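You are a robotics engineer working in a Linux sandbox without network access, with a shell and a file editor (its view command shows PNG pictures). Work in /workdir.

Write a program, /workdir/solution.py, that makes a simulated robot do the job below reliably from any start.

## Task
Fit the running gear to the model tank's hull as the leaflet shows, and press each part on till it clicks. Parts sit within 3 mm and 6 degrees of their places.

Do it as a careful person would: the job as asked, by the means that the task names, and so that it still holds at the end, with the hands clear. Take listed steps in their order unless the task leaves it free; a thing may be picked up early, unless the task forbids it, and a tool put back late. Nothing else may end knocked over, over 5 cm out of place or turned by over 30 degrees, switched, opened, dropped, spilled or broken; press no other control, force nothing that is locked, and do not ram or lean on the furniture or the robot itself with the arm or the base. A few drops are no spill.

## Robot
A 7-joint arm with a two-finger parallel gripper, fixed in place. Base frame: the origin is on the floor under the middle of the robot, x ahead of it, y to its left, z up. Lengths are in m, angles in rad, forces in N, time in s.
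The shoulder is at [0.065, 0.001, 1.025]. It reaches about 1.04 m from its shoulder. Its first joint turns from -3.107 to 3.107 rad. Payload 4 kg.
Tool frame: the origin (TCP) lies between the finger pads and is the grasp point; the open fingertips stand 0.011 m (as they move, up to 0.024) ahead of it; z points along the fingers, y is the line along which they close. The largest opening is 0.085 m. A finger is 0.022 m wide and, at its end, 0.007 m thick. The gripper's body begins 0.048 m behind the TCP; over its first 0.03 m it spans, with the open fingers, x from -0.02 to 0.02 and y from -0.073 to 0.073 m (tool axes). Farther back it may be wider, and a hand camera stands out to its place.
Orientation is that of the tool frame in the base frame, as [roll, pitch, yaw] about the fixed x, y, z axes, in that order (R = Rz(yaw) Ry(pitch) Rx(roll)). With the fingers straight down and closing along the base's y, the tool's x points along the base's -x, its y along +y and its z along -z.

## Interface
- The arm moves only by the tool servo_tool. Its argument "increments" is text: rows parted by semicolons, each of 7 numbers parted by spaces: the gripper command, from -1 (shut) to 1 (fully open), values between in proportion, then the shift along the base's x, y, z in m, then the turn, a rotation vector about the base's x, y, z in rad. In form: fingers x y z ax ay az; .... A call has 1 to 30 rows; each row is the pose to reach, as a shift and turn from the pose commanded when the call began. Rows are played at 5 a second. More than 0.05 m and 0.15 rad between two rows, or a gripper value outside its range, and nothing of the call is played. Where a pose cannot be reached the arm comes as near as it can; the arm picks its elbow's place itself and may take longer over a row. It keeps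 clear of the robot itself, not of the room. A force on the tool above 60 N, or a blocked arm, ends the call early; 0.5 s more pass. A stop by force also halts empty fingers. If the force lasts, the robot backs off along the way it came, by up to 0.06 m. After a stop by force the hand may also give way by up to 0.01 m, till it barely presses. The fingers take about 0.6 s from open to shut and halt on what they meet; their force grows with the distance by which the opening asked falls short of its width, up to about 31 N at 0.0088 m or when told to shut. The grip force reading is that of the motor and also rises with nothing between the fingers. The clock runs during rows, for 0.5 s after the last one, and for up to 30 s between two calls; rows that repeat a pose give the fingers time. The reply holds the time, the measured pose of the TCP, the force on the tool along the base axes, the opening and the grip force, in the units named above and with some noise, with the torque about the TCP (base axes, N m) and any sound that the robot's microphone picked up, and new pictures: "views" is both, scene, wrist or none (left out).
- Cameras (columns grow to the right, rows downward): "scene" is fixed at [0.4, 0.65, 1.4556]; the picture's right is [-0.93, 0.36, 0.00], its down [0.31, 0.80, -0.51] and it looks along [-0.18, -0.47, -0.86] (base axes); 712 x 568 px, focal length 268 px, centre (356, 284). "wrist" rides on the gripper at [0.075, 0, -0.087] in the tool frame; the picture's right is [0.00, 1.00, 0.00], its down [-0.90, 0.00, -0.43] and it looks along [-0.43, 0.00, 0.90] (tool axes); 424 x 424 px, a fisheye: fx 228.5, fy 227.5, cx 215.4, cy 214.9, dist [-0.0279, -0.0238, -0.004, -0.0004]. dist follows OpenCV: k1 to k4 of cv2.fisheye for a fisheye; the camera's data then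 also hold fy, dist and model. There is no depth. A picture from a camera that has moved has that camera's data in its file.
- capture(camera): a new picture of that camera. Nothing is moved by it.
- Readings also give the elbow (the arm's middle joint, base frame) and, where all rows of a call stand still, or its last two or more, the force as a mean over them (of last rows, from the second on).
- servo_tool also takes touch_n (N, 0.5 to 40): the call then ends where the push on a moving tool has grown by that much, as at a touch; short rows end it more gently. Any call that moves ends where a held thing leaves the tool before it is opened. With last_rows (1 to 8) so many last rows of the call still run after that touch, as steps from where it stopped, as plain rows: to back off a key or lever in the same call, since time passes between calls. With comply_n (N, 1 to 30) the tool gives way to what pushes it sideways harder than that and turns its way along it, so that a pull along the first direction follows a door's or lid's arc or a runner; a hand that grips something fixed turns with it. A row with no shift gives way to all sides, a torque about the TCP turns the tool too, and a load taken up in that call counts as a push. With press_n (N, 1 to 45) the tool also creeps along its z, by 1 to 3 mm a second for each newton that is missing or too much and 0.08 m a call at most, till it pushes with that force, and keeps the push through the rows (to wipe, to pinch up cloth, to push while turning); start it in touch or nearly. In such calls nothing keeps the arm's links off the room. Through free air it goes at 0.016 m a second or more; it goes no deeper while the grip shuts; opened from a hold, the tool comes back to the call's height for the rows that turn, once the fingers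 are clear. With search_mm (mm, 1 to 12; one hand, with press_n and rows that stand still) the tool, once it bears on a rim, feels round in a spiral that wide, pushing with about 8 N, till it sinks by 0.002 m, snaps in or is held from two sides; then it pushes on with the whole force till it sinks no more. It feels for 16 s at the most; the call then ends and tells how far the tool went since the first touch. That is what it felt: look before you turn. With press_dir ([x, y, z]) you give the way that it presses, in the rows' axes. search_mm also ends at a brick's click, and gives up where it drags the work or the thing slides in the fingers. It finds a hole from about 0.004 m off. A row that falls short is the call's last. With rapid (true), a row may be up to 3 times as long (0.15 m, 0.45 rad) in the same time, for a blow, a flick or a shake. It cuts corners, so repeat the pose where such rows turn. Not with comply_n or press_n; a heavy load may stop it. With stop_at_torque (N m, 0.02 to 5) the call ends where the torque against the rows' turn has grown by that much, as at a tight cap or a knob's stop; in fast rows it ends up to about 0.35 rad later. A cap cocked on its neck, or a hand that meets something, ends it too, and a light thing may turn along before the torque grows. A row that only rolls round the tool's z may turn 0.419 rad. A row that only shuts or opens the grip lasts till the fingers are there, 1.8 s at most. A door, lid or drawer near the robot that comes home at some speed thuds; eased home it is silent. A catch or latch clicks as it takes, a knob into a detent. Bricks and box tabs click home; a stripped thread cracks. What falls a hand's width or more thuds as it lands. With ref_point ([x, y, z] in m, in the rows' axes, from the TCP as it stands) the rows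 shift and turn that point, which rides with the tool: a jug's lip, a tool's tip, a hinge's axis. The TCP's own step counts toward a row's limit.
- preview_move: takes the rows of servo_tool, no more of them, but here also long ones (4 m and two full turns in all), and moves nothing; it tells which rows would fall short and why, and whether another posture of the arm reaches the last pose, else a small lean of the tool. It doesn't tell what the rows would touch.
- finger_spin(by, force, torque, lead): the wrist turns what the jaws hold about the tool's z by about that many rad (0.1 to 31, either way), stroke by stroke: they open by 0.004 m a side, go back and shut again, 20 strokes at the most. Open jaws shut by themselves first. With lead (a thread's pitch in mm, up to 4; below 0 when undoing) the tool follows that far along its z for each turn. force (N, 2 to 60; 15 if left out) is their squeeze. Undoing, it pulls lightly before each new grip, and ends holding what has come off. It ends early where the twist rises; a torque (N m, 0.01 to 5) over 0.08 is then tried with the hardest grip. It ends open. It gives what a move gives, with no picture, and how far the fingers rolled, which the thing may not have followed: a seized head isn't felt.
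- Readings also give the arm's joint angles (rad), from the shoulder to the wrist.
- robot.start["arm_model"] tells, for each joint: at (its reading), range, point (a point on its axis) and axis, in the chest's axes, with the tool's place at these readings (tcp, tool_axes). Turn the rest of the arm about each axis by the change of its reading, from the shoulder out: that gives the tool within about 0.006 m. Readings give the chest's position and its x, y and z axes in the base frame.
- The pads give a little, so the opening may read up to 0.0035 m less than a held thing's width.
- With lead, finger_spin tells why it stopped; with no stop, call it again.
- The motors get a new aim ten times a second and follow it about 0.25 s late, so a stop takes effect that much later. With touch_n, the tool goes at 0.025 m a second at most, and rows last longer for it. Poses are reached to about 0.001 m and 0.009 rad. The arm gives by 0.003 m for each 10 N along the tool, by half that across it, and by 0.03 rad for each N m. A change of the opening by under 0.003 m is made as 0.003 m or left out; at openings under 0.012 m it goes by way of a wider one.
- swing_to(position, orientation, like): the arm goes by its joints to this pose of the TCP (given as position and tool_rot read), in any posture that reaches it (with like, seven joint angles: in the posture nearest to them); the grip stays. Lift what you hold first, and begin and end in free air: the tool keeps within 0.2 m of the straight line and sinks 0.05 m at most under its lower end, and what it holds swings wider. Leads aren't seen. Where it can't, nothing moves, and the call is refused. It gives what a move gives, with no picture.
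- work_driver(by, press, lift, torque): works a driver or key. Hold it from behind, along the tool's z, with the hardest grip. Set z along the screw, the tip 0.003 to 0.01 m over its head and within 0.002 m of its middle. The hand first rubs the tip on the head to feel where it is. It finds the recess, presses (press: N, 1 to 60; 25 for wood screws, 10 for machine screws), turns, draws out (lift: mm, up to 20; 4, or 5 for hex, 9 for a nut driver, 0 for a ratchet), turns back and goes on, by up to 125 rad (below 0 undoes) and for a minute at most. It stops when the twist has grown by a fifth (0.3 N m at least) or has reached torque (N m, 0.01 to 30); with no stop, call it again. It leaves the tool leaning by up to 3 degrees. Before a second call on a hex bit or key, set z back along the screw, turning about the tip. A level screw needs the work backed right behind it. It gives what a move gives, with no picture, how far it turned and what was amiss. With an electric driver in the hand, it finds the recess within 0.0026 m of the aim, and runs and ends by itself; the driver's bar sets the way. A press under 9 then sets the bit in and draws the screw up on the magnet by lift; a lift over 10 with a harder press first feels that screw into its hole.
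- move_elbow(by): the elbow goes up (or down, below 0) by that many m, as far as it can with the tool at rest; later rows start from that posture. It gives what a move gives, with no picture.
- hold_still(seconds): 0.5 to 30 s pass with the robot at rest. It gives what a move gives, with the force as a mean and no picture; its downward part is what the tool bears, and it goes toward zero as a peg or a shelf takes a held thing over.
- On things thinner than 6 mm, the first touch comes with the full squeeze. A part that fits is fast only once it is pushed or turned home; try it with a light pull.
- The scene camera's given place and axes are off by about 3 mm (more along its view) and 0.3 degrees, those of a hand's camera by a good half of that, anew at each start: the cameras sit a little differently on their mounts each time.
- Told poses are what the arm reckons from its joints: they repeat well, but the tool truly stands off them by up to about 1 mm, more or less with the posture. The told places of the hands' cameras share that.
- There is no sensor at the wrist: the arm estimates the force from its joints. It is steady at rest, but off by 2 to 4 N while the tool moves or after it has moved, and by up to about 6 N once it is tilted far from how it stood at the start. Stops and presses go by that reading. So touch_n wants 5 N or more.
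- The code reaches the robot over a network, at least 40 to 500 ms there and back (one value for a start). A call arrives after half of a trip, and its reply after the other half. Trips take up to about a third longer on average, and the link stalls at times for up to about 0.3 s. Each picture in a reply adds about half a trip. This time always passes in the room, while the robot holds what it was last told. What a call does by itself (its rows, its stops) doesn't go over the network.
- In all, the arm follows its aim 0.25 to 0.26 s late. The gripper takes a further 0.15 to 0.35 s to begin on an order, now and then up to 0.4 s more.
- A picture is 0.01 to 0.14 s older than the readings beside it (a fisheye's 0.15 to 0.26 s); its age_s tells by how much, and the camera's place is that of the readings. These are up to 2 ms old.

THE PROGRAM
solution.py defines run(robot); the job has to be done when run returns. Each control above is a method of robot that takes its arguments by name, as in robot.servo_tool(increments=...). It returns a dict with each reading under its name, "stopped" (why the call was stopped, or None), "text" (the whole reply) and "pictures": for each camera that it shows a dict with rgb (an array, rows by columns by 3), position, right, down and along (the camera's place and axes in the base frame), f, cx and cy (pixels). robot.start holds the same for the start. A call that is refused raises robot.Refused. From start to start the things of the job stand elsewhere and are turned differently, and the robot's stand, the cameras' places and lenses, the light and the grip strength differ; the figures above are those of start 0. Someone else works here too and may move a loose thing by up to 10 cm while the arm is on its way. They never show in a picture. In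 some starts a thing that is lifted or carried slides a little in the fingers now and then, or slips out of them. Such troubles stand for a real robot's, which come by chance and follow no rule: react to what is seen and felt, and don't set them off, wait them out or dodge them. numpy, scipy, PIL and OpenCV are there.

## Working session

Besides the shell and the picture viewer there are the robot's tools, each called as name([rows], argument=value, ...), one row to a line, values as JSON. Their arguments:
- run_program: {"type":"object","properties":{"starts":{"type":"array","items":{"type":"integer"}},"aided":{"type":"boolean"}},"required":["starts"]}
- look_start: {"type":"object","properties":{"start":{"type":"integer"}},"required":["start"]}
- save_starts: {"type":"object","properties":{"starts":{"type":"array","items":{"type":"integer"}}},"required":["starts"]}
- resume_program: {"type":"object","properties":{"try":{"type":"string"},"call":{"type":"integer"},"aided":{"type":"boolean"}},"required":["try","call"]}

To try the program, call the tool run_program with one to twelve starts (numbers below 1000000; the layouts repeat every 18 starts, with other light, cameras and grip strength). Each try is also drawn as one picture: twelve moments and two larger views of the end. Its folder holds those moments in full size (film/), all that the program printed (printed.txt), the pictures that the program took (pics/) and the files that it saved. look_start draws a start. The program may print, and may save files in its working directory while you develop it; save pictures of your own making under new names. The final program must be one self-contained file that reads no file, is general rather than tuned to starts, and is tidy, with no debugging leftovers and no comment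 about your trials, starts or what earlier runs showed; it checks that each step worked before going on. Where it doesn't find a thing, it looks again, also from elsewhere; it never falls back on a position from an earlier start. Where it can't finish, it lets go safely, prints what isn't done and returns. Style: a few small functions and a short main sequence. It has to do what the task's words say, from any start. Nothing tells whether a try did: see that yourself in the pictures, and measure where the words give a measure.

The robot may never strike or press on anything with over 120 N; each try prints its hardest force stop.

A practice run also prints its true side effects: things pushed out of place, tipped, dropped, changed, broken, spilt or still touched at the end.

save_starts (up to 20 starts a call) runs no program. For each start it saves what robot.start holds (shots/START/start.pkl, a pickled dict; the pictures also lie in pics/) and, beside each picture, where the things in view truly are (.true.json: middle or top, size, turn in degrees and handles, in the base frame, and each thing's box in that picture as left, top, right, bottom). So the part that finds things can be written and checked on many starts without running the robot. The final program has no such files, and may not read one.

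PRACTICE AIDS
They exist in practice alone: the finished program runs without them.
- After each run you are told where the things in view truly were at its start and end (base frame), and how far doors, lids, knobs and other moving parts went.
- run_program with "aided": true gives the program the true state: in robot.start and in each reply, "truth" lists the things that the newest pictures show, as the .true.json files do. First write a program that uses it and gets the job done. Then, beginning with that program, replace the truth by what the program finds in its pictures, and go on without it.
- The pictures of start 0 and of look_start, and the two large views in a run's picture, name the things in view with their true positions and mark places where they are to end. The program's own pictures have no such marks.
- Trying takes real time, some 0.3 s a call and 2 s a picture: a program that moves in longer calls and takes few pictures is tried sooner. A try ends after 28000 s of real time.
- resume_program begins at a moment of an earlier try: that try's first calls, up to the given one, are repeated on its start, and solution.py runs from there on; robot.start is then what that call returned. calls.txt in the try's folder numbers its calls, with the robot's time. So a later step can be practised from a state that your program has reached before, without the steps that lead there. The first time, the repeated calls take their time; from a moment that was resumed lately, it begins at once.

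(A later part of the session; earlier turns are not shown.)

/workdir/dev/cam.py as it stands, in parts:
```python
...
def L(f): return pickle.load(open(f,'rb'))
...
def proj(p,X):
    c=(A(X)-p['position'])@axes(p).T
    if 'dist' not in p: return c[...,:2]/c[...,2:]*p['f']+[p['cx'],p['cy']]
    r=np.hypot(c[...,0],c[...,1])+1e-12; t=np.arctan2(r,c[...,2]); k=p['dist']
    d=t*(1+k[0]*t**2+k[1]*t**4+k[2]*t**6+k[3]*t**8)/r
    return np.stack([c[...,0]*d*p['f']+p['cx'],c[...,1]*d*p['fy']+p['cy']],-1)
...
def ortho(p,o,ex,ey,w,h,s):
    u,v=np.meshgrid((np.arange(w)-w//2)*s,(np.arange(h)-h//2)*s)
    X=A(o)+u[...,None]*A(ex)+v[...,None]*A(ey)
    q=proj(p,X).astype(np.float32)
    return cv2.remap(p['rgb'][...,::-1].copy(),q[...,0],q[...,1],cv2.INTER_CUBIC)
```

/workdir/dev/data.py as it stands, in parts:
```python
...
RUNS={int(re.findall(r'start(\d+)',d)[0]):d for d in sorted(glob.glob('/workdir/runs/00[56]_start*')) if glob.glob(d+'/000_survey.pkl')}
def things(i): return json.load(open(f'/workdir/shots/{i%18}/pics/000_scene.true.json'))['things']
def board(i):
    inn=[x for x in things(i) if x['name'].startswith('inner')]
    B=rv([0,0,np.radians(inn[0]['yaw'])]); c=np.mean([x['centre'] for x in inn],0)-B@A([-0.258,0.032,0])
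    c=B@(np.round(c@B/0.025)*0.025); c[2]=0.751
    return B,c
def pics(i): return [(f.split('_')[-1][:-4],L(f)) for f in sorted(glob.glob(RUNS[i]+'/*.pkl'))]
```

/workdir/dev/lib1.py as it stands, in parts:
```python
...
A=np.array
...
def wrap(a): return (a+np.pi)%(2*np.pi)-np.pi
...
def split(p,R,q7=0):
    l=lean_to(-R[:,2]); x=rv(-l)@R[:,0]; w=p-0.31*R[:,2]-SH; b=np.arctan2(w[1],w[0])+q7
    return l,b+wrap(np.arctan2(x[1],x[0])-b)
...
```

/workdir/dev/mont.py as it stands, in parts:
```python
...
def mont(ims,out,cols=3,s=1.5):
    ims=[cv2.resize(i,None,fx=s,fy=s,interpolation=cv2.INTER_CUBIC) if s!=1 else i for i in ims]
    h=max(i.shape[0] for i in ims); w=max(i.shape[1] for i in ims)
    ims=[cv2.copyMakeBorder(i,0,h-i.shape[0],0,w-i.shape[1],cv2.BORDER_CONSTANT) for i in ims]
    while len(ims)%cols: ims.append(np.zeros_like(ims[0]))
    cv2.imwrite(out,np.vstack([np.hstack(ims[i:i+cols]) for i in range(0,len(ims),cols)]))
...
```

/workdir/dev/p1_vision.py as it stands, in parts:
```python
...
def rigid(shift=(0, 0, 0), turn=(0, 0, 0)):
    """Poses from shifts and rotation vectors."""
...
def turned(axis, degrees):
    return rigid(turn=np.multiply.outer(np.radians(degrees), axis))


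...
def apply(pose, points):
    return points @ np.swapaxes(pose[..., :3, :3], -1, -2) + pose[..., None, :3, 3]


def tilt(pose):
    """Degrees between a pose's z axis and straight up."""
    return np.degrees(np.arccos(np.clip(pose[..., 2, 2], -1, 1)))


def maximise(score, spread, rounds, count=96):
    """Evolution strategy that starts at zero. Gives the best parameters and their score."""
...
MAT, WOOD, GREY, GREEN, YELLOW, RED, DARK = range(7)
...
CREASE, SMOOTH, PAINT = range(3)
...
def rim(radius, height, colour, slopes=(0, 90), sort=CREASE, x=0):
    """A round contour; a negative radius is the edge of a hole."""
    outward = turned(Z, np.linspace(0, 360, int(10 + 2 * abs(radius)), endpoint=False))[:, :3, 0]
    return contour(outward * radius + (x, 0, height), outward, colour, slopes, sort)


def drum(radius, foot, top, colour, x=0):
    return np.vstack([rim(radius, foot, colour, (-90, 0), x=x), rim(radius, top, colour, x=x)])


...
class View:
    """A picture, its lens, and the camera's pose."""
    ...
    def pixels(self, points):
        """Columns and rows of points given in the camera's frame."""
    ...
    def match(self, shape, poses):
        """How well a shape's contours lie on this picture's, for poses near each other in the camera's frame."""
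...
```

```bash
cd /workdir && cat dev/lib1.py dev/e3.py dev/data.py dev/cam.py dev/mont.py; cat /tmp/t.py
```

```text
import pickle, time
import numpy as np, cv2
from scipy.spatial.transform import Rotation as Rot
A=np.array
def unit(v): v=A(v,float); return v/np.linalg.norm(v)
def rv(v): return Rot.from_rotvec(v).as_matrix()
def Rz(a): return rv([0,0,a])
def wrap(a): return (a+np.pi)%(2*np.pi)-np.pi
FLIP=np.diag([1.,-1,-1])
CAM=A([0.075,0,-0.087]); UP=A([0,0,1.]); SH=A([0.06,0,1.025])
def G(w): return w/0.085*2-1
def lean_to(n):
    c=np.cross(UP,n); s=np.linalg.norm(c)
    return c/(s+1e-12)*np.arctan2(s,n[2])
def split(p,R,q7=0):
    l=lean_to(-R[:,2]); x=rv(-l)@R[:,0]; w=p-0.31*R[:,2]-SH; b=np.arctan2(w[1],w[0])+q7
    return l,b+wrap(np.arctan2(x[1],x[0])-b)
def reachable(p,R):
    for k in range(40):
        w=p-0.31*R[:,2]-SH; d=np.linalg.norm(w)
        if 0.26<d<0.71: break
        R=rv(np.cross(UP,unit(w*[1,1,0]))*(0.02 if d<0.5 else -0.02))@R
    return R
class Arm:
    def __init__(s,robot):
        s.r=robot; s.last=robot.start; s.g=1.0; s.n=0
    @property
    def p(s): return A(s.last['position'])
    @property
    def R(s): return Rot.from_euler('xyz',s.last['tool_rot']).as_matrix()
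    def rows(s,rows,**k):
        s.last=s.r.servo_tool(increments=';'.join(' '.join('%.5f'%x for x in r) for r in rows),**k)
        if s.last['stopped']: print('STOPPED',s.last['stopped'])
        return s.last
    def go(s,p,R=None,g=None,step=0.045,hold=0,depth=0,**k):
        if g is not None: s.g=g
        p=A(p); R=s.R if R is None else R
        p0,R0=s.p,s.R; l0,y0=split(p0,R0,s.last['joint angles'][6]); l1,y1=split(p,R)
        n=int(max(1,np.ceil(np.linalg.norm(p-p0)/step),np.ceil((abs(y1-y0)+np.linalg.norm(l1-l0))/0.14)))
        rows=[[s.g,*((p-p0)*t),*Rot.from_matrix(rv(l0+(l1-l0)*t)@Rz(y0+(y1-y0)*t)@FLIP@R0.T).as_rotvec()] for t in np.minimum(np.arange(1,n+hold+1)/n,1)]
        if len(rows)>20:
            s.rows(rows[:16]); assert depth<5,s.last['text']; return s.go(p,R,g,step,hold,depth+1,**k)
        s.rows(rows,**k)
        e=np.linalg.norm(s.p-p); er=Rot.from_matrix(R@s.R.T).magnitude()
        if e>0.003 or er>0.03: print('SHORT',p.round(3),round(e,4),round(er,3),s.last['joint angles'])
        return s.last
    def save(s,tag,cam='wrist'):
        r=s.last
        pic=dict(r['pictures'][cam]); pic['tcp']=s.p; pic['R']=s.R; pic['truth']=r.get('truth'); pic['width']=r['width']; pic['q']=r['joint angles']
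        pickle.dump(pic,open('%03d_%s.pkl'%(s.n,tag),'wb')); s.n+=1
        return pic
    def look(s,p,R,tag,cam='wrist'):
        s.go(p,R,hold=2,views=cam); return s.save(tag,cam)
def board(robot):
    inn=[x for x in robot.start['truth'] if x['name'].startswith('inner')]
    B=Rz(np.radians(inn[0]['yaw'])); c=np.mean([x['centre'] for x in inn],0)-B@A([-0.258,0.032,0]); c[2]=0.751
    return B,c
def run(robot):
    a=Arm(robot); B,c=board(robot)
    W=lambda *p: c+B@A(p)/1000
    def hover(x,y,yaw,tag,z=160,lean=(0,0,0)):
        R=B@rv(lean)@Rz(yaw)@FLIP; p=W(x,y,z); a.look(p,reachable(p,R),tag)
    b=np.arctan2(c[1],c[0]-0.06); p=SH+Rz(b)@[0.38,0,0.08]
    a.last=robot.swing_to(position=list(p),orientation=list(Rot.from_matrix(B@Rz(np.pi)@FLIP).as_euler('xyz')),like=[b,0.25,0,1.4,0,1.5,1.57])
    print('swung',a.last['clock'],a.last['joint angles'])
    if np.allclose(robot.start['pictures']['scene']['position'],[0.4,-0.5,1.2956],atol=0.01): return show(a,robot,B,c,W)
    for x in (-200,-60,80,220,360): hover(x,40,np.pi,'survey')
    hover(100,40,np.pi/2,'survey'); hover(-60,40,np.pi/2,'survey',lean=(0.4,0,0))
    for x in (-330,-180,-30,120,250): hover(x,-60,0,'survey')
    T=[t for t in robot.start['truth'] if 'tank' not in t['name'] and 'carton' not in t['name']]
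    T=[t for t in T if not t['name'].startswith(('inner','outer')) or t['tilt']]
    T.sort(key=lambda t:-((A(t['centre'])-c)@B)[0])
    for t in T:
        print(a.last['joint angles'])
        q=(A(t['centre'])-c)@B*1000
        yaw=0 if q[0]>0 else np.pi
        hover(q[0],q[1],yaw,'hover')
        p=W(q[0],q[1],q[2]+(50 if q[1]<-85 or abs(q[0])>215 else 95)); a.look(p,reachable(p,B@Rz(yaw)@FLIP),t['name'].split()[0])
        a.go(W(q[0],q[1],160))

def show(a,robot,B,c,W):
    S=robot.start['pictures']['scene']; al=unit(S['along']*[1,1,0]); seen=set()
    for t in robot.start['truth'][::-1]:
        n=t['name'].split()[0]
        if n in seen or n in('tank','brown'): continue
        q=A(t['centre']); yaw=np.radians(t['yaw'])
        if n=='outer' and abs(q[0]-0.536)>0.01: continue
        seen.add(n); R=B@Rz(np.pi)@FLIP
        if n=='final': q=q+Rz(yaw)@[0.0055,0,0]; R=Rz(yaw)@FLIP
        if n=='sprocket': R=B@Rz(-1.2)@FLIP
        q[2]=0.7775 if n!='inner' else 0.780
        a.go([q[0],q[1],0.92],R,g=G(t['size'][1]+0.012)); a.look(q+[0,0,0.03],R,n+'_pre'); a.go(q,R,step=0.005,touch_n=6)
        a.g=-1; a.rows([[-1,0,0,0,0,0,0]]*2,views='wrist'); a.save(n+'_grip'); print(n,a.last['width'],a.p)
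        a.look(q+[0,0,0.03],R,n+'_held'); a.look([q[0],q[1],0.95],R,n+'_held')
        a.go([0.45,0.1,1.15],R)
        h=np.arctan2(al[1],al[0]); R1=Rz(h)@FLIP
        a.look(S['position']+al*0.11-[0,0,-0.01],R1,n+'_side','scene')
        a.go(S['position']+al*0.25-[0,0,0.05],R1)
        R2=rv(np.cross(al,UP)*-1.5)@R1
        a.go(S['position']+al*0.2-[0,0,0.02],R2)
        a.look(S['position']+al*0.11-[0,0,0.01],R2,n+'_under','scene')
        a.go(S['position']+al*0.25-[0,0,0.05],R1)
        a.go([0.45,0.1,1.15],R); a.go([q[0],q[1],0.92],R); a.go(q+[0,0,0.02],R); a.go(q,R,step=0.005,touch_n=6)
        a.g=G(t['size'][1]+0.012); a.rows([[a.g,0,0,0,0,0,0]]*2); a.go([q[0],q[1],0.92],R)
from cam import *
import json,re
RUNS={int(re.findall(r'start(\d+)',d)[0]):d for d in sorted(glob.glob('/workdir/runs/00[56]_start*')) if glob.glob(d+'/000_survey.pkl')}
def things(i): return json.load(open(f'/workdir/shots/{i%18}/pics/000_scene.true.json'))['things']
def board(i):
    inn=[x for x in things(i) if x['name'].startswith('inner')]
    B=rv([0,0,np.radians(inn[0]['yaw'])]); c=np.mean([x['centre'] for x in inn],0)-B@A([-0.258,0.032,0])
    c=B@(np.round(c@B/0.025)*0.025); c[2]=0.751
    return B,c
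def pics(i): return [(f.split('_')[-1][:-4],L(f)) for f in sorted(glob.glob(RUNS[i]+'/*.pkl'))]
import pickle,glob,numpy as np,cv2
from scipy.spatial.transform import Rotation as Rot
from mont import mont
A=np.array
def rv(v): return Rot.from_rotvec(v).as_matrix()
def L(f): return pickle.load(open(f,'rb'))
def axes(p): return A([p['right'],p['down'],p['along']])
def proj(p,X):
    c=(A(X)-p['position'])@axes(p).T
    if 'dist' not in p: return c[...,:2]/c[...,2:]*p['f']+[p['cx'],p['cy']]
    r=np.hypot(c[...,0],c[...,1])+1e-12; t=np.arctan2(r,c[...,2]); k=p['dist']
    d=t*(1+k[0]*t**2+k[1]*t**4+k[2]*t**6+k[3]*t**8)/r
    return np.stack([c[...,0]*d*p['f']+p['cx'],c[...,1]*d*p['fy']+p['cy']],-1)
def ray(p,uv):
    m=(A(uv,float)-[p['cx'],p['cy']])/[p['f'],p['fy']]; td=np.linalg.norm(m,axis=-1); t=td.copy(); k=p['dist']
    for _ in range(30): t=td/(1+k[0]*t**2+k[1]*t**4+k[2]*t**6+k[3]*t**8)
    return np.concatenate([m*(np.sin(t)/td)[...,None],np.cos(t)[...,None]],-1)@axes(p)
def ortho(p,o,ex,ey,w,h,s):
    u,v=np.meshgrid((np.arange(w)-w//2)*s,(np.arange(h)-h//2)*s)
    X=A(o)+u[...,None]*A(ex)+v[...,None]*A(ey)
    q=proj(p,X).astype(np.float32)
    return cv2.remap(p['rgb'][...,::-1].copy(),q[...,0],q[...,1],cv2.INTER_CUBIC)
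import sys,cv2,numpy as np,pickle
def load(f):
    if f.endswith('.pkl'): return pickle.load(open(f,'rb'))['rgb'][...,::-1].copy()
    return cv2.imread(f)
def mont(ims,out,cols=3,s=1.5):
    ims=[cv2.resize(i,None,fx=s,fy=s,interpolation=cv2.INTER_CUBIC) if s!=1 else i for i in ims]
    h=max(i.shape[0] for i in ims); w=max(i.shape[1] for i in ims)
    ims=[cv2.copyMakeBorder(i,0,h-i.shape[0],0,w-i.shape[1],cv2.BORDER_CONSTANT) for i in ims]
    while len(ims)%cols: ims.append(np.zeros_like(ims[0]))
    cv2.imwrite(out,np.vstack([np.hstack(ims[i:i+cols]) for i in range(0,len(ims),cols)]))
if __name__=='__main__':
    mont([load(f) for f in sys.argv[4:]],sys.argv[1],int(sys.argv[2]),float(sys.argv[3]))
import sys;sys.path.insert(0,'dev')
from data import *
from p1_vision import *
import time
HULL=[(-161,77),(-161,42),(-143,20),(120,20),(161,46),(156,77)]
def fixture(H=HULL,z=88,bx=330,by=140):
    h=polygon(H,z,YELLOW,8); h=h[h[:,1]<75]
    return np.vstack([h,polygon([(-bx,-by),(bx,-by),(bx,by),(-bx,by)],0,MAT,20)])
def white(ps,T):
    m=[];w=[]
    for p in ps:
        v=View(p); M=inv(v.pose)@T
        for pts,o in((A([[x,-100,0.] for x in range(-300,301,20)]),m),(A([[x,-165,-11.] for x in range(-300,301,20)]),w)):
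            u=v.pixels(apply(M,pts)[None]); ok=(np.hypot(u[0]-215,u[1]-215)<200)&(u[1]<240); o.append(sample(v.tone,u)[ok])
    return (np.median(np.vstack(m),0)+np.median(np.vstack(w),0))/2
out={}
for i in RUNS:
    B,c=board(i); T=rigid(c*1000); T[:3,:3]=B
    ps=[p for t,p in pics(i) if t=='survey']; wh=white(ps,T); V=[View(p,wh) for p in ps]; S=fixture()
    t=time.time()
    def sc(x):
        b=T@rigid(x[:,:3],x[:,3:4]*Z); m=inv(rigid(x[:,4:7],x[:,7:]))
        return sum(v.match(S,m@inv(v.pose)@b) for v in V)/len(V)
    x,s=maximise(sc,A([2,2,2,.005,1.5,1.5,1.5,.003,.003,.003]),40)
    print(i,x[:3].round(2),np.degrees(x[3]).round(2),x[4:7].round(2),np.degrees(x[7:]).round(2),round(s,3),round(time.time()-t,1))
    out[i]=(T@rigid(x[:3],x[3]*Z),rigid(x[4:7],x[7:]),wh,T)
pickle.dump(out,open('/tmp/cal.pkl','wb'))
```

View /workdir/start0/pics/000_scene.png

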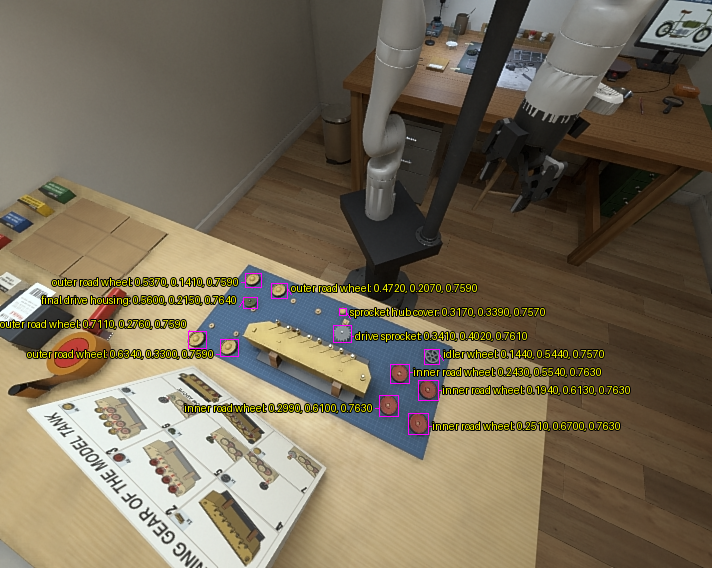

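```bash
cd /workdir && ls runs/006_start3 && python dev/mont.py v/a.png 4 1.0 runs/006_start3/00[0-9]_survey.pkl runs/006_start3/01[01]_survey.pkl; python dev/mont.py v/b.png 4 1.0 $(ls runs/006_start3/0*.pkl | tail -n +13 | head -12)
```

```text
000_survey.pkl
001_survey.pkl
002_survey.pkl
003_survey.pkl
004_survey.pkl
005_survey.pkl
006_survey.pkl
007_survey.pkl
008_survey.pkl
009_survey.pkl
010_survey.pkl
011_survey.pkl
012_hover.pkl
013_outer.pkl
014_hover.pkl
015_sprocket.pkl
016_hover.pkl
017_final.pkl
018_hover.pkl
019_drive.pkl
020_hover.pkl
021_idler.pkl
calls.txt
film
film.png
pics
printed.txt
solution.py
```

View /workdir/v/a.png

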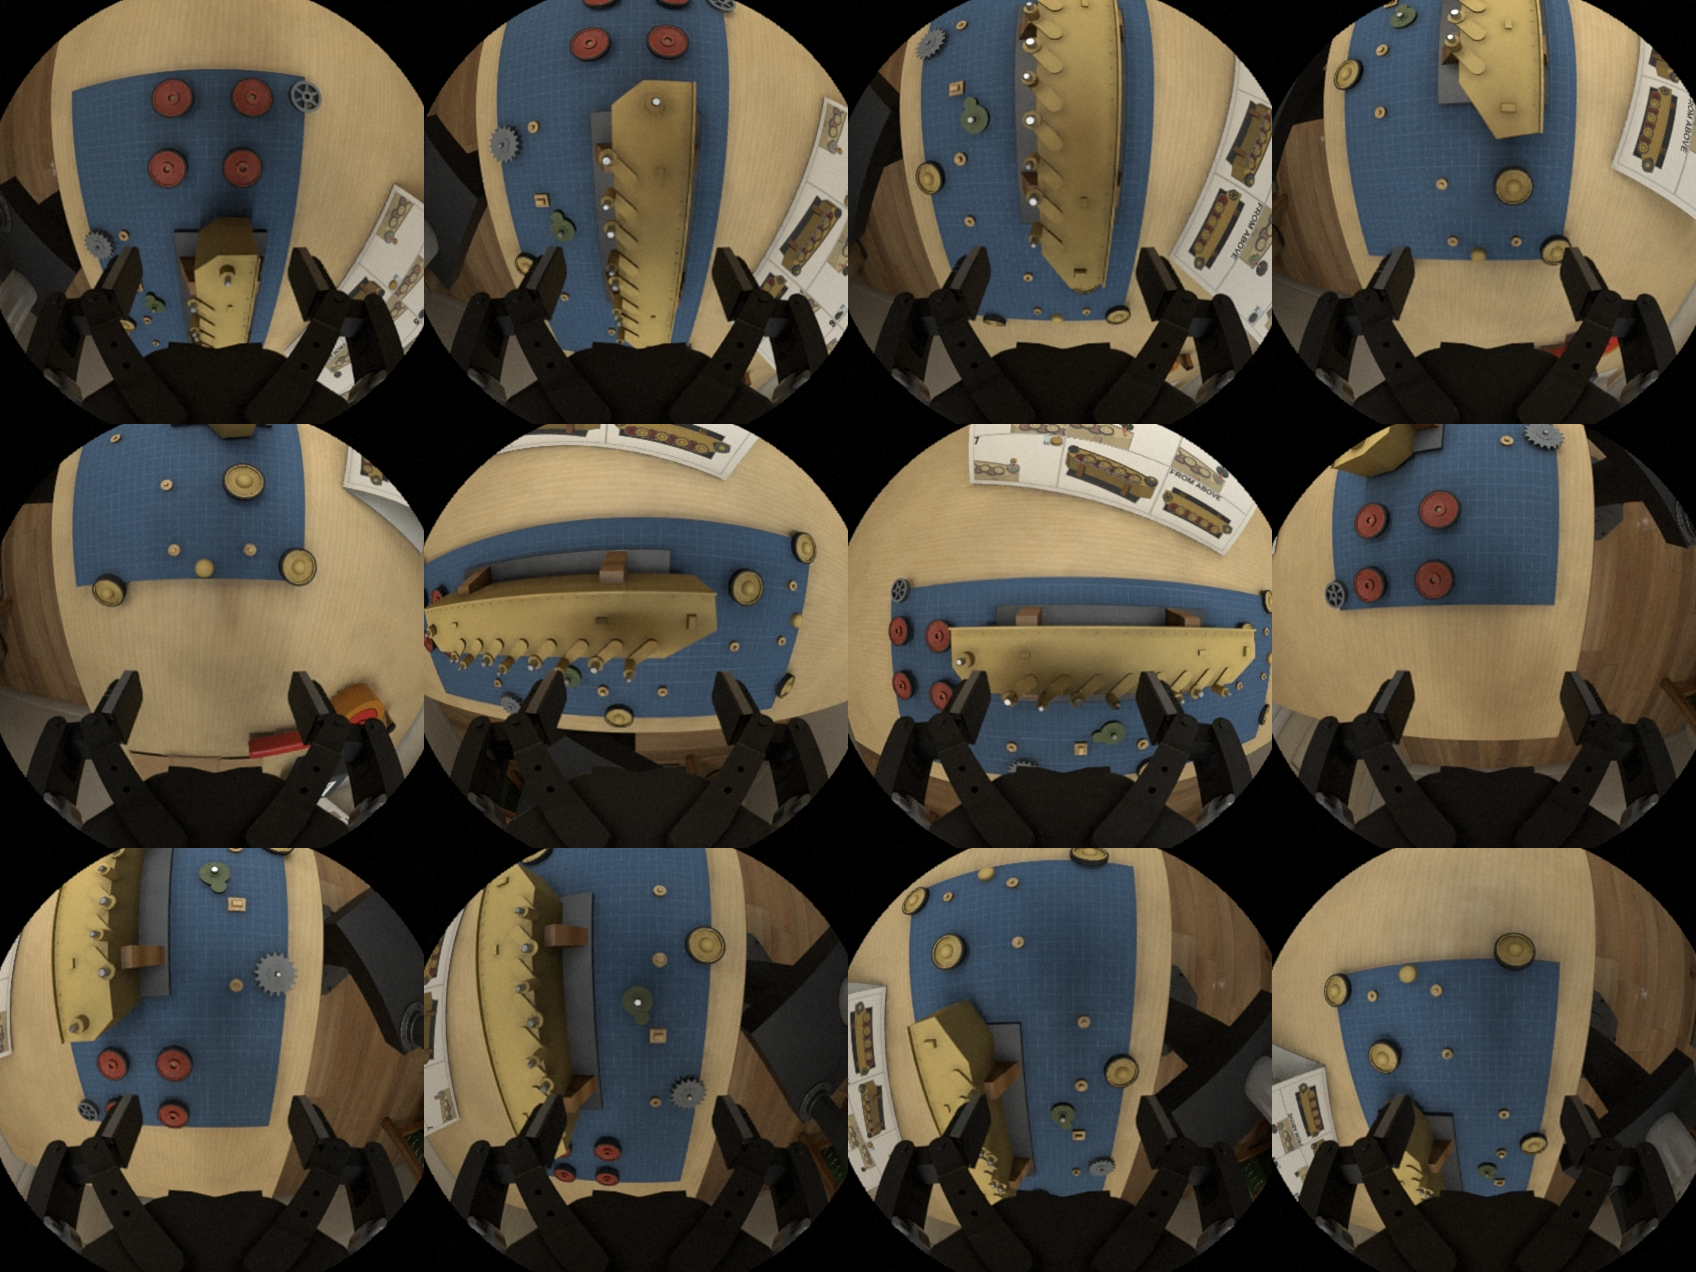

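View /workdir/v/b.png

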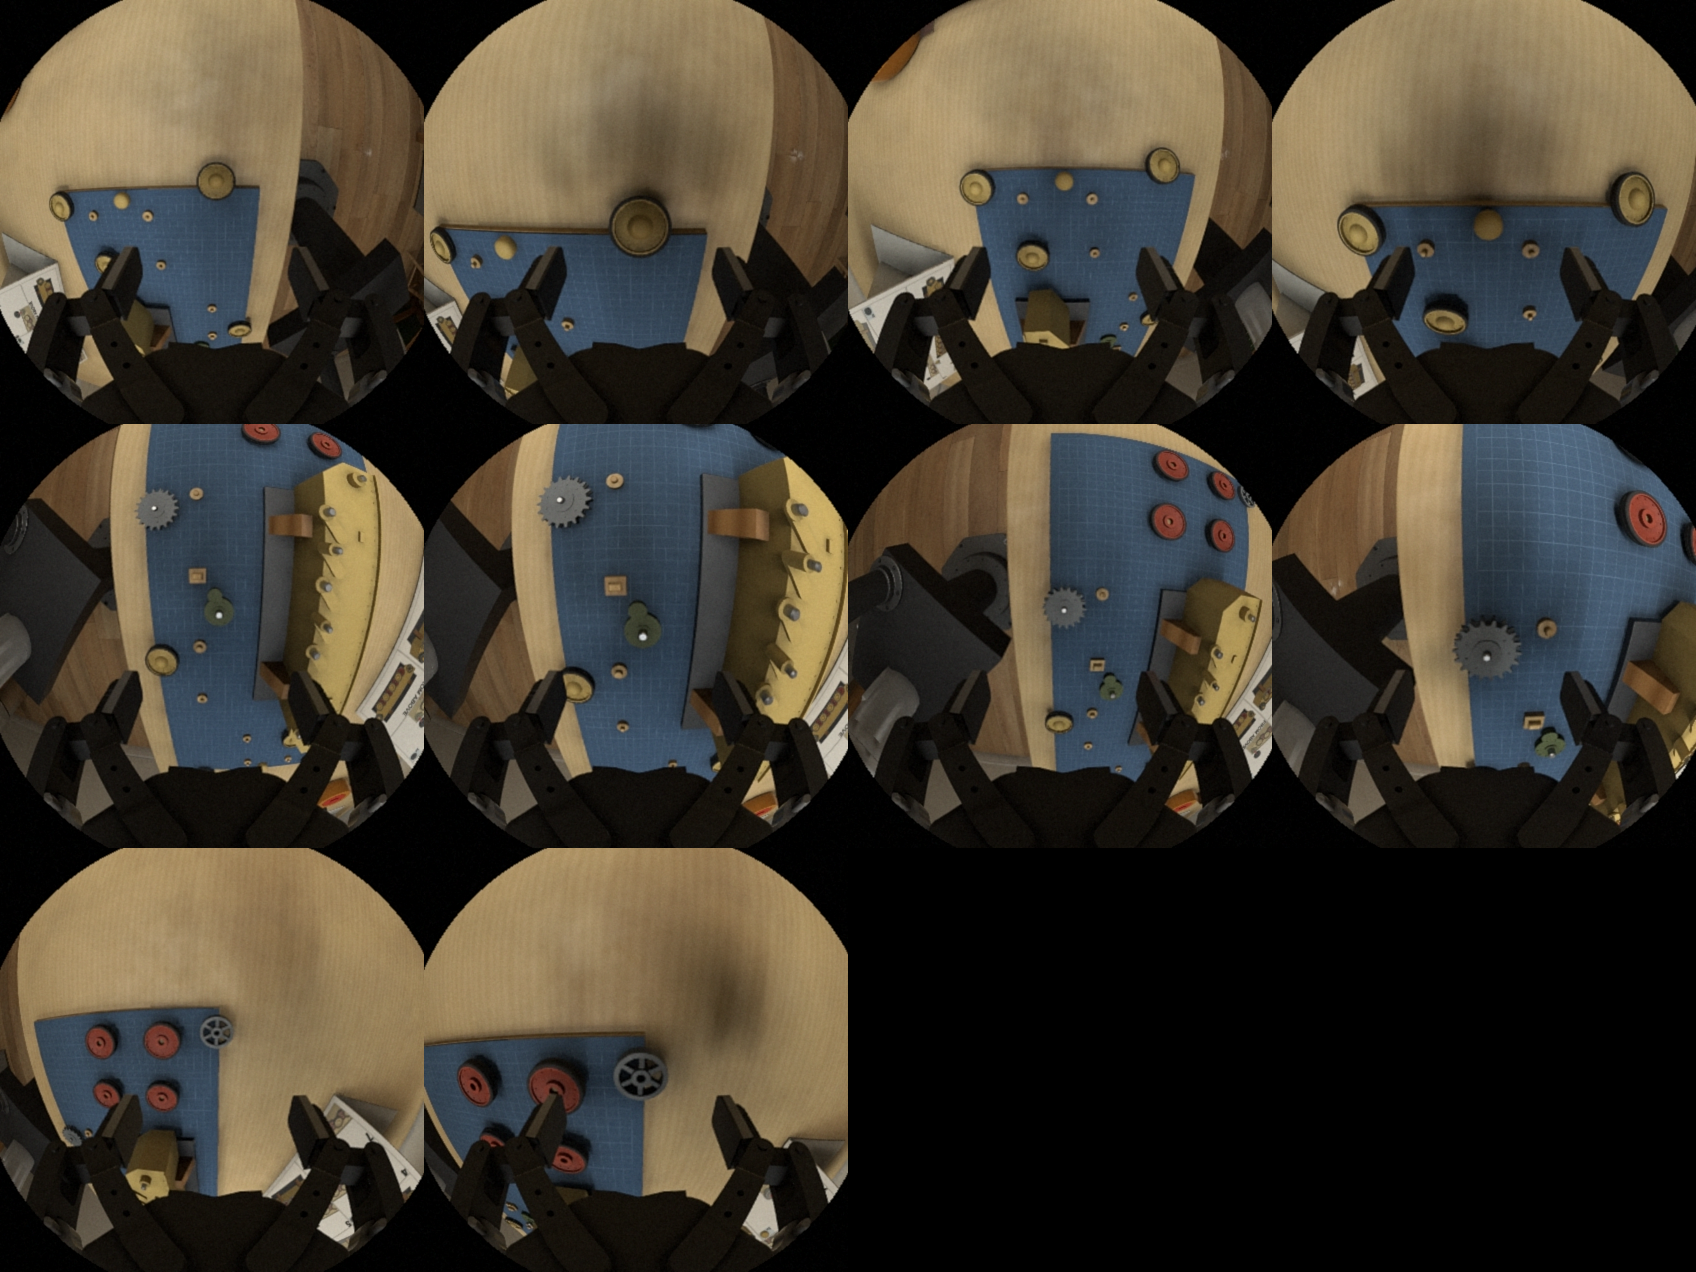

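```bash
cd /workdir && cat > /tmp/l.py <<'E'
import sys;sys.path.insert(0,'dev')
from data import *
for i in range(18):
    B,c=board(i); s=''
    for t in things(i):
        n=t['name'].split()[0]
        if n in('inner','tank'): continue
        q=(A(t['centre'])-c)@B*1000
        if abs(q[0])>480 or q[1]>330: continue
        s+=' %s(%d,%d,%d%s)'%({'sprocket':'cov','drive':'spr','final':'hou'}.get(n,n[:3]),*q,' t%d'%t['tilt'] if t.get('tilt') else '')
    sh=(A([0.06,0,1.025])-c)@B*1000
    print(i,'sh',sh[:2].round(),s)
ims=[]
for i in (3,10,13):
    B,c=board(i); p=pics(i)[3][1]
    ims.append(ortho(p,c+B@[.23,0,0],B[:,0],-B[:,1],560,720,0.0004))
mont(ims,'v/a.png',3,1)
E
python /tmp/l.py
```

```text
0 sh [  42. -533.]  out(214,106,8) out(280,-95,8) out(187,-94,8) out(307,122,8) idl(-282,-88,6) hou(243,-26,13 t14) spr(-43,-49,10) cov(-15,-111,6)
1 sh [  92. -433.]  out(221,95,12 t10) out(298,128,8) out(197,-93,8) out(292,-93,8) idl(-295,153,1 t21) hou(-244,-134,10) spr(28,-119,10) cov(234,-33,6)
2 sh [   0. -565.]  out(216,132,8) out(324,73,10 t14) out(300,135,8) out(296,-4,15) idl(-78,-73,6) hou(-282,-89,10) spr(203,-152,6 t23) cov(293,-98,6)
3 sh [  42. -433.]  out(220,68,15) out(339,-87,5 t23) out(67,-131,8) out(310,130,8) idl(-304,137,6) hou(-2,-61,10) spr(-115,-123,10) cov(316,28,6)
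4 sh [  42. -433.]  out(220,68,15) out(340,-88,5 t22) out(25,-59,8) out(325,7,8) idl(132,-145,4 t31) hou(-190,-99,10) spr(219,-95,10) cov(-36,-137,6)
5 sh [  42. -433.]  out(164,151,4 t20) out(310,-112,8) out(218,-93,8) out(345,82,4 t18) idl(-311,-70,6) hou(149,-62,13 t14) spr(48,-81,17) cov(288,-52,6)
6 sh [  42. -533.]  out(231,98,8) out(267,-84,8) out(270,-7,12 t10) out(328,68,8) idl(155,-75,6) hou(-327,-93,10) spr(-139,-131,10) cov(-85,-43,6)
7 sh [  42. -483.]  out(207,127,8) out(301,-57,8) out(213,-90,8) out(120,-154,4 t19) idl(-199,-119,6) hou(33,-150,6 t25) spr(-105,-146,8 t28) cov(-96,-74,6)
8 sh [   0. -365.]  out(220,67,15) out(301,126,8) out(104,-102,8) out(280,-28,12 t9) idl(-137,-129,6) hou(-56,-110,10) spr(173,-134,10) cov(273,-98,6)
9 sh [ 100. -365.]  out(194,76,12 t10) out(314,-34,8) out(229,-54,8) out(189,-128,8) idl(-100,-109,6) hou(-189,-150,6 t22) spr(89,-147,7 t28) cov(-42,-49,6)
10 sh [ 142. -533.]  out(221,149,5 t23) out(300,21,12 t10) out(185,-104,8) out(339,156,3 t16) idl(-184,-133,6) hou(-256,-95,10) spr(12,-108,10) cov(186,-5,6)
11 sh [  58. -433.]  out(232,97,8) out(217,17,8) out(346,144,3 t18) out(346,-64,3 t17) idl(-259,-126,6) hou(270,-81,10) spr(71,-57,10) cov(138,-183,-1 t90)
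12 sh [   0. -415.]  out(233,165,-3) out(150,-54,8) out(59,-160,3 t16) out(347,-8,3 t17) idl(-114,-136,6) hou(-249,-117,10) spr(237,-83,10) cov(204,14,6)
13 sh [  92. -483.]  out(94,157,3 t17) out(323,80,8) out(16,-95,8) out(168,-136,8) idl(-220,-146,3 t28) hou(-101,-154,5 t22) spr(268,-75,10) cov(218,42,6)
14 sh [ 192. -433.]  out(89,155,4 t18) out(302,100,12 t10) out(306,-105,8) out(221,-76,8) idl(-166,-102,6) hou(-40,-132,10) spr(146,-153,5 t19) cov(-101,-151,-5)
15 sh [  92. -533.]  out(212,108,8) out(347,66,3 t17) out(149,-135,8) out(345,-30,4 t18) idl(47,-82,14) hou(-254,-104,10) spr(259,-118,10) cov(190,-29,6)
16 sh [   0. -465.]  out(128,160,3 t16) out(247,-123,8) out(78,-77,8) out(224,25,8) idl(-336,-74,3 t29) hou(-212,-90,10) spr(-106,-121,10) cov(187,-126,6)
17 sh [  42. -433.]  out(207,137,8) out(337,17,5 t23) out(53,-124,8) out(188,-76,8) idl(-161,-58,6) hou(-19,-101,10) spr(301,-82,10) cov(-198,-127,6)
```

View /workdir/v/a.png

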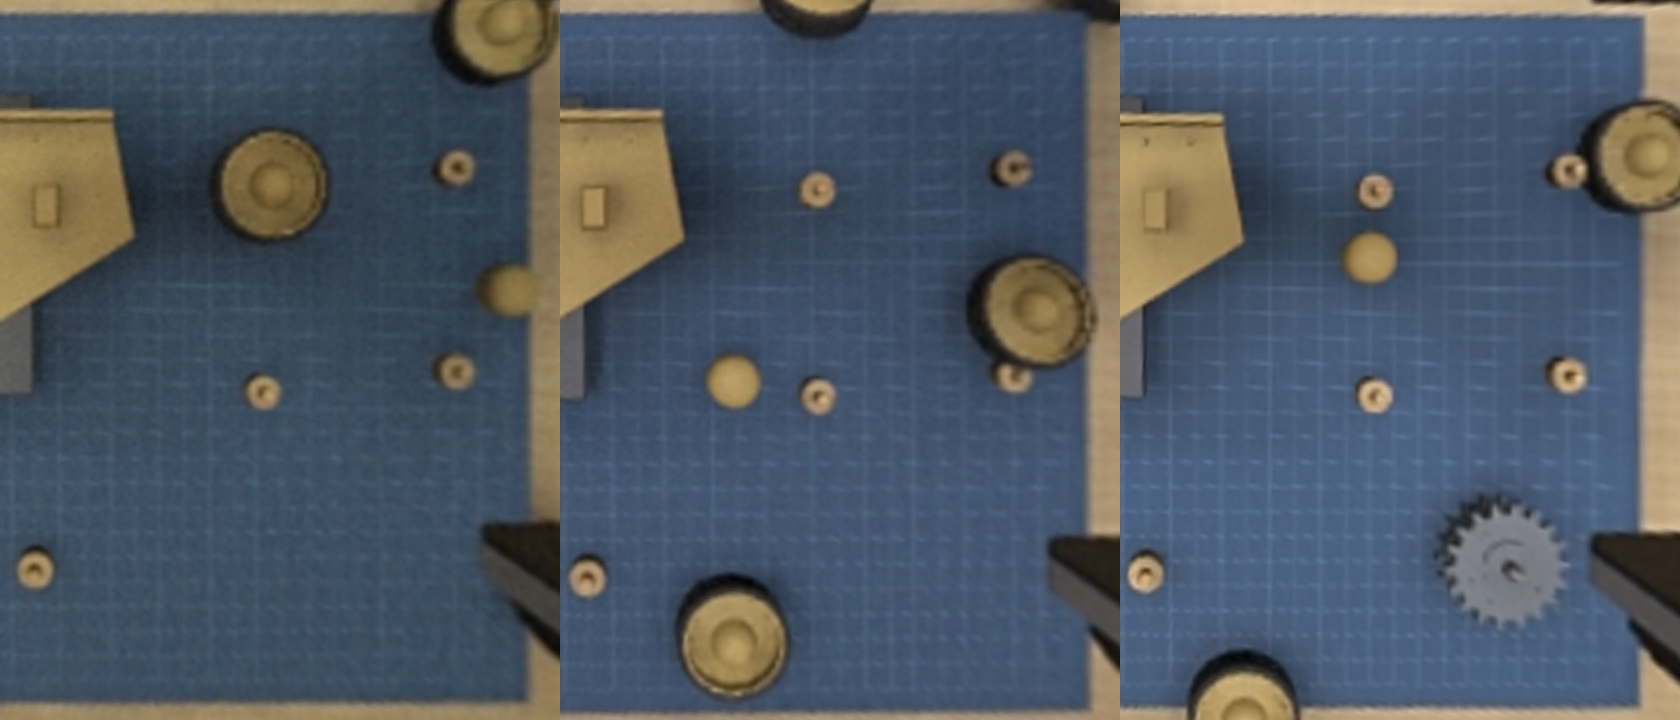

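```bash
cd /workdir && cat > /tmp/l.py <<'E'
import sys;sys.path.insert(0,'dev')
from data import *
from lib1 import split,SH,wrap
for i in RUNS:
    o=[]
    for t,p in pics(i):
        l,y=split(p['tcp'],p['R']); w=p['tcp']-0.31*p['R'][:,2]-SH
        o.append(wrap(p['q'][6]-(y-np.arctan2(w[1],w[0]))))
    print(i,' '.join('%.1f'%x for x in o))
s=L('shots/0/start.pkl'); print(s['arm_model'])
ims=[]
for i in (0,1,4,6,8,9):
    s=L(f'shots/{i}/start.pkl'); p=s['pictures']['scene']; u=proj(p,A(s['position'])+[0,0,.08]).astype(int); 
    im=cv2.copyMakeBorder(p['rgb'][...,::-1].copy(),150,150,150,150,0)[u[1]+40:u[1]+260,u[0]+40:u[0]+260]
    if im.size: ims.append((255*(im/255)**0.6).astype(np.uint8))
mont(ims,'v/a.png',3,2.3)
E
python /tmp/l.py
```

```text
11 -0.4 -0.4 -0.4 -0.4 -0.4 -0.2 -0.4 -0.0 -0.0 0.0 0.0 0.1 0.1 0.1 0.1 0.1 0.1 0.1 0.0 0.1 0.0 0.0 -0.4 -0.5
14 -0.5 -0.7 -0.8 -0.8 -0.8 -0.6 -0.8 -0.2 -0.3 -0.4 -0.4 -0.4 -0.3 -0.4 -0.3 -0.6 -0.3 -0.4 -0.9 -1.1 -0.9 -1.0 -0.7 -0.8
7 0.1 0.1 0.1 0.1 0.1 0.3 0.4 0.5 0.6 0.6 0.6 0.5 0.5 0.8 0.5 0.8 0.1 0.2 0.1 0.2 0.1 0.2
1 0.0 0.0 0.0 0.1 0.1 0.3 0.2 0.2 0.2 0.2 0.2 0.3 0.3 0.4 0.2 0.3 0.2 0.4 -0.2 -0.2 -0.1 -0.1
10 0.0 0.0 0.0 0.0 0.0 0.2 0.3 0.2 0.4 0.5 0.5 0.5 0.2 0.2 0.4 0.5 0.2 0.3 0.5 0.5 0.5 0.6 0.0 0.1 0.0 0.0
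12 -0.0 -0.0 -0.0 -0.0 -0.0 0.2 0.2 0.4 0.4 0.4 0.4 0.4 0.4 0.5 0.4 0.6 0.4 0.5 0.2 0.8 0.1 0.3 0.2 0.2
13 0.0 0.0 0.0 0.1 0.0 0.3 0.3 0.4 0.5 0.5 0.5 0.5 0.5 0.6 0.5 0.6 0.3 0.4 0.1 0.1 0.1 0.1
15 0.0 0.0 0.0 0.0 0.0 0.2 0.3 0.3 0.5 0.5 0.5 0.5 0.3 0.3 0.4 0.5 0.5 0.6 0.5 0.5 0.5 0.5 0.0 0.0
16 -0.0 -0.0 -0.0 -0.0 -0.0 0.2 0.2 0.4 0.4 0.4 0.4 0.4 0.4 0.6 0.3 0.3 0.0 0.0 -0.0 -0.0 -0.0 -0.0
2 -0.0 -0.0 -0.0 -0.0 -0.0 0.1 0.2 0.3 0.4 0.4 0.4 0.3 0.2 0.2 0.4 0.4 0.4 0.5 -0.1 -0.0 -0.1 -0.1
3 -0.0 -0.1 -0.0 -0.0 -0.0 0.2 0.1 0.2 0.2 0.2 0.2 0.3 0.3 0.4 0.3 0.3 -0.1 -0.2 -0.2 -0.3 -0.1 -0.1
4 -0.1 -0.0 -0.0 -0.0 -0.0 0.2 0.1 0.2 0.2 0.2 0.3 0.3 0.3 0.4 0.3 0.4 0.2 0.4 -0.0 -0.0 -0.1 -0.1
5 -0.0 -0.0 -0.0 -0.0 0.0 0.2 0.2 0.2 0.2 0.2 0.2 0.3 0.2 0.3 0.3 0.4 0.2 0.3 0.3 0.3 0.2 0.3 -0.2 -0.2
9 0.0 0.0 0.1 0.1 0.1 0.3 0.1 0.5 0.6 0.5 0.4 0.5 0.5 0.6 -0.1 0.7 0.2 0.3 0.1 0.3 0.1 0.2
{'at': [1.69716, 0.15673, -0.01414, 1.44182, 0.00209, 1.54252, 1.43065], 'range': [[-3.05433, 3.05433], [-2.19911, 2.19911], [-3.05433, 3.05433], [0.03491, 2.53073], [-3.05433, 3.05433], [-2.04204, 2.04204], [-3.05433, 3.05433]], 'point': [[0.06, 0.0, -0.1284], [0.0653, 0.0007, 0.0], [0.0675, 0.0341, 0.2078], [0.0571, 0.0658, 0.4156], [0.0216, 0.2712, 0.4099], [0.0066, 0.376, 0.4069], [0.0064, 0.376, 0.2395]], 'axis': [[0.0, 0.0, 1.0], [-0.992, -0.126, 0.0], [0.0197, -0.1549, -0.9877], [-0.9902, -0.1399, 0.0022], [0.1399, -0.9898, 0.0277], [-0.9902, -0.1399, 0.0001], [0.0002, -0.0005, 1.0]], 'slides': [False, False, False, False, False, False, False], 'tcp': [0.0064, 0.3761, 0.0974], 'tool_axes': [[-1.0, -0.0002, 0.0002], [-0.0002, 1.0, 0.0005], [-0.0002, 0.0005, -1.0]]}
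```

View /workdir/v/a.png

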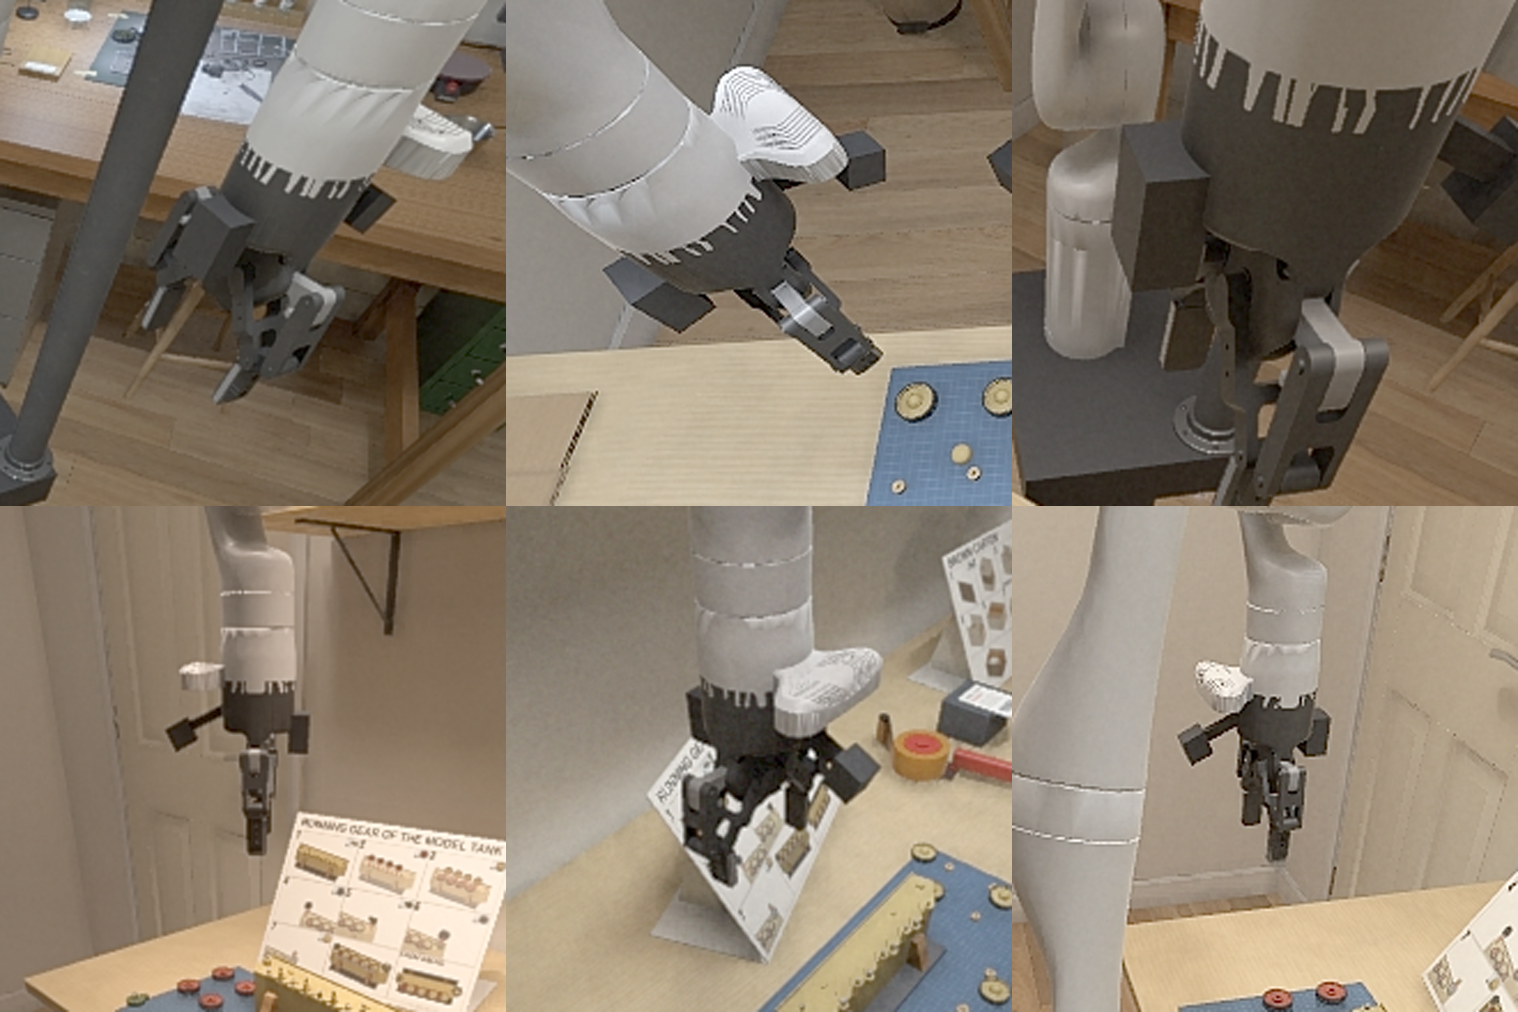

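```bash
cd /workdir && cat > dev/p2_parts.py <<'E'
from p1_vision import *
Part = namedtuple("Part", "name radius wall height colour shape")
TYRE = drum(21.8, 0, 10, DARK)
INNER = Part("inner road wheel", 21.8, 10, 11, RED, np.vstack([TYRE, rim(18.7, 10, RED, (90, 90), PAINT), rim(-3.3, 11, RED, (90, 180))]))
OUTER = Part("outer road wheel", 21.8, 10, 16, YELLOW, np.vstack([TYRE, rim(18.7, 10, YELLOW, (90, 90), PAINT)]))
IDLER = Part("idler wheel", 18.5, 10, 12, GREY, np.vstack([drum(18.5, 0, 10, GREY), rim(-15, 10, GREY), rim(-3.3, 12, GREY)]))
HOUSING = Part("final drive housing", 16.5, 9, 20, GREEN, np.vstack([drum(16.5, 0, 9, GREEN), drum(7.5, 0, 9, GREEN, x=-20), rim(3, 20, GREY, (90,90), PAINT)]))
HOUSING = HOUSING._replace(shape=HOUSING.shape[(HOUSING.shape[:,2]>15)|((norm(HOUSING.shape[:,:2],axis=1)>16.4)&(norm(HOUSING.shape[:,:2]+(20,0),axis=1)>7.4))])
SPROCKET = Part("drive sprocket", 22.5, 11, 20, GREY, np.vstack([drum(20.5, 0, 11, GREY), rim(3, 20, GREY, (90,90), PAINT)]))
COVER = Part("sprocket hub cover", 10, 7, 12, YELLOW, np.vstack([rim(10, 0, YELLOW, (-90, 0)), rim(10, 7, YELLOW, (0, 30), SMOOTH), rim(8, 10, YELLOW, (30, 65), SMOOTH), rim(4, 11.6, YELLOW, (65, 90), SMOOTH)]))
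PARTS = dict(inner=INNER, outer=OUTER, idler=IDLER, final=HOUSING, drive=SPROCKET, sprocket=COVER)
E
cat > dev/show.py <<'E'
from p1_vision import *
def crop(v,shape,pose,half=34,size=280,text=''):
    M=inv(v.pose)@pose; c=v.pixels(apply(M,np.array([[0,0,6.]]))); cx,cy=float(c[0][0]),float(c[1][0])
    s=size/(2*half*v.picture['f']/norm(M[:3,3]))
    W=np.array([[s,0,size/2-s*cx],[0,s,size/2-s*cy]])
    im=cv2.warpAffine(v.picture['rgb'][...,::-1].copy(),W,(size,size),flags=cv2.INTER_CUBIC)
    im=(255*(im/255)**0.7).astype(np.uint8)
    ray=inv(M)[:3,3]-shape[:,:3]; a,b=(ray*shape[:,6:9]).sum(1)>0,(ray*shape[:,9:12]).sum(1)>0
    seen=np.where(shape[:,13]==SMOOTH,a!=b,a|b)
    for x,y in zip(*v.pixels(apply(M,shape[seen,:3]))):
        q=W@[x,y,1]; cv2.circle(im,(int(q[0]*4),int(q[1]*4)),4,(0,255,0),-1,cv2.LINE_AA,2)
    cv2.putText(im,text,(3,14),0,0.45,(255,255,255),1,cv2.LINE_AA)
    return im
E
cat > /tmp/f.py <<'E'
import sys;sys.path.insert(0,'dev')
from data import *
from p2_parts import *
from show import crop
cal=L('dev/cal_true.pkl'); ims=[]
for i in (3,13,5):
    T,m,wh,_=cal[i]; P=pics(i)
    def mk(p):
        v=View(p,wh); v.pose=inv(T)@v.pose@m; return v
    done=set()
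    for k,(t,p) in enumerate(P):
        if t not in PARTS or t in done: continue
        done.add(t); part=PARTS[t]; V=[mk(p)]
        tr=min([x for x in p['truth'] if x['name']==part.name],key=lambda x:norm((A(x['centre'])-p['tcp'])[:2]))
        c=apply(inv(T),A([tr['centre']])*1000)[0]; yaw=tr['yaw']-np.degrees(np.arctan2(T[1,0],T[0,0]))
        off=rigid([5.5*(t=='final'),0,-part.height/2]); S=rigid(c)@turned(Z,yaw)
        f=lambda x:S@rigid(x[...,:3],x[...,3:])@off
        x,s=maximise(lambda x:sum(v.match(part.shape,inv(v.pose)@f(x)) for v in V)-0.01*x[:,2]**2,A([1.5,1.5,1,.2,.2,.05]),25)
        ims.append(crop(V[0],part.shape,f(x),size=340,text='%.2f t%d/%s %s'%(s,tilt(f(x)),tr['tilt'],x[:3].round(1))))
        if i==3: print(tr)
mont(ims,'v/a.png',5,1)
E
python /tmp/f.py
```

```text
{'name': 'outer road wheel', 'centre': [0.514, 0.034, 0.756], 'size': [0.044, 0.043, 0.016], 'yaw': -107.0, 'tilt': 23, 'foot_top_z': [0.737, 0.775]}
{'name': 'sprocket hub cover', 'centre': [0.58, 0.132, 0.757], 'size': [0.02, 0.02, 0.012], 'yaw': 90.0, 'tilt': 0, 'foot_top_z': [0.751, 0.763]}
{'name': 'final drive housing', 'centre': [0.291, 0.294, 0.761], 'size': [0.044, 0.033, 0.02], 'yaw': -20.0, 'tilt': 0, 'foot_top_z': [0.751, 0.771]}
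{'name': 'drive sprocket', 'centre': [0.167, 0.33, 0.761], 'size': [0.045, 0.044, 0.02], 'yaw': 82.0, 'tilt': 0, 'foot_top_z': [0.751, 0.771]}
{'name': 'idler wheel', 'centre': [0.218, 0.648, 0.757], 'size': [0.037, 0.037, 0.012], 'yaw': -108.0, 'tilt': 0, 'foot_top_z': [0.751, 0.763]}
```

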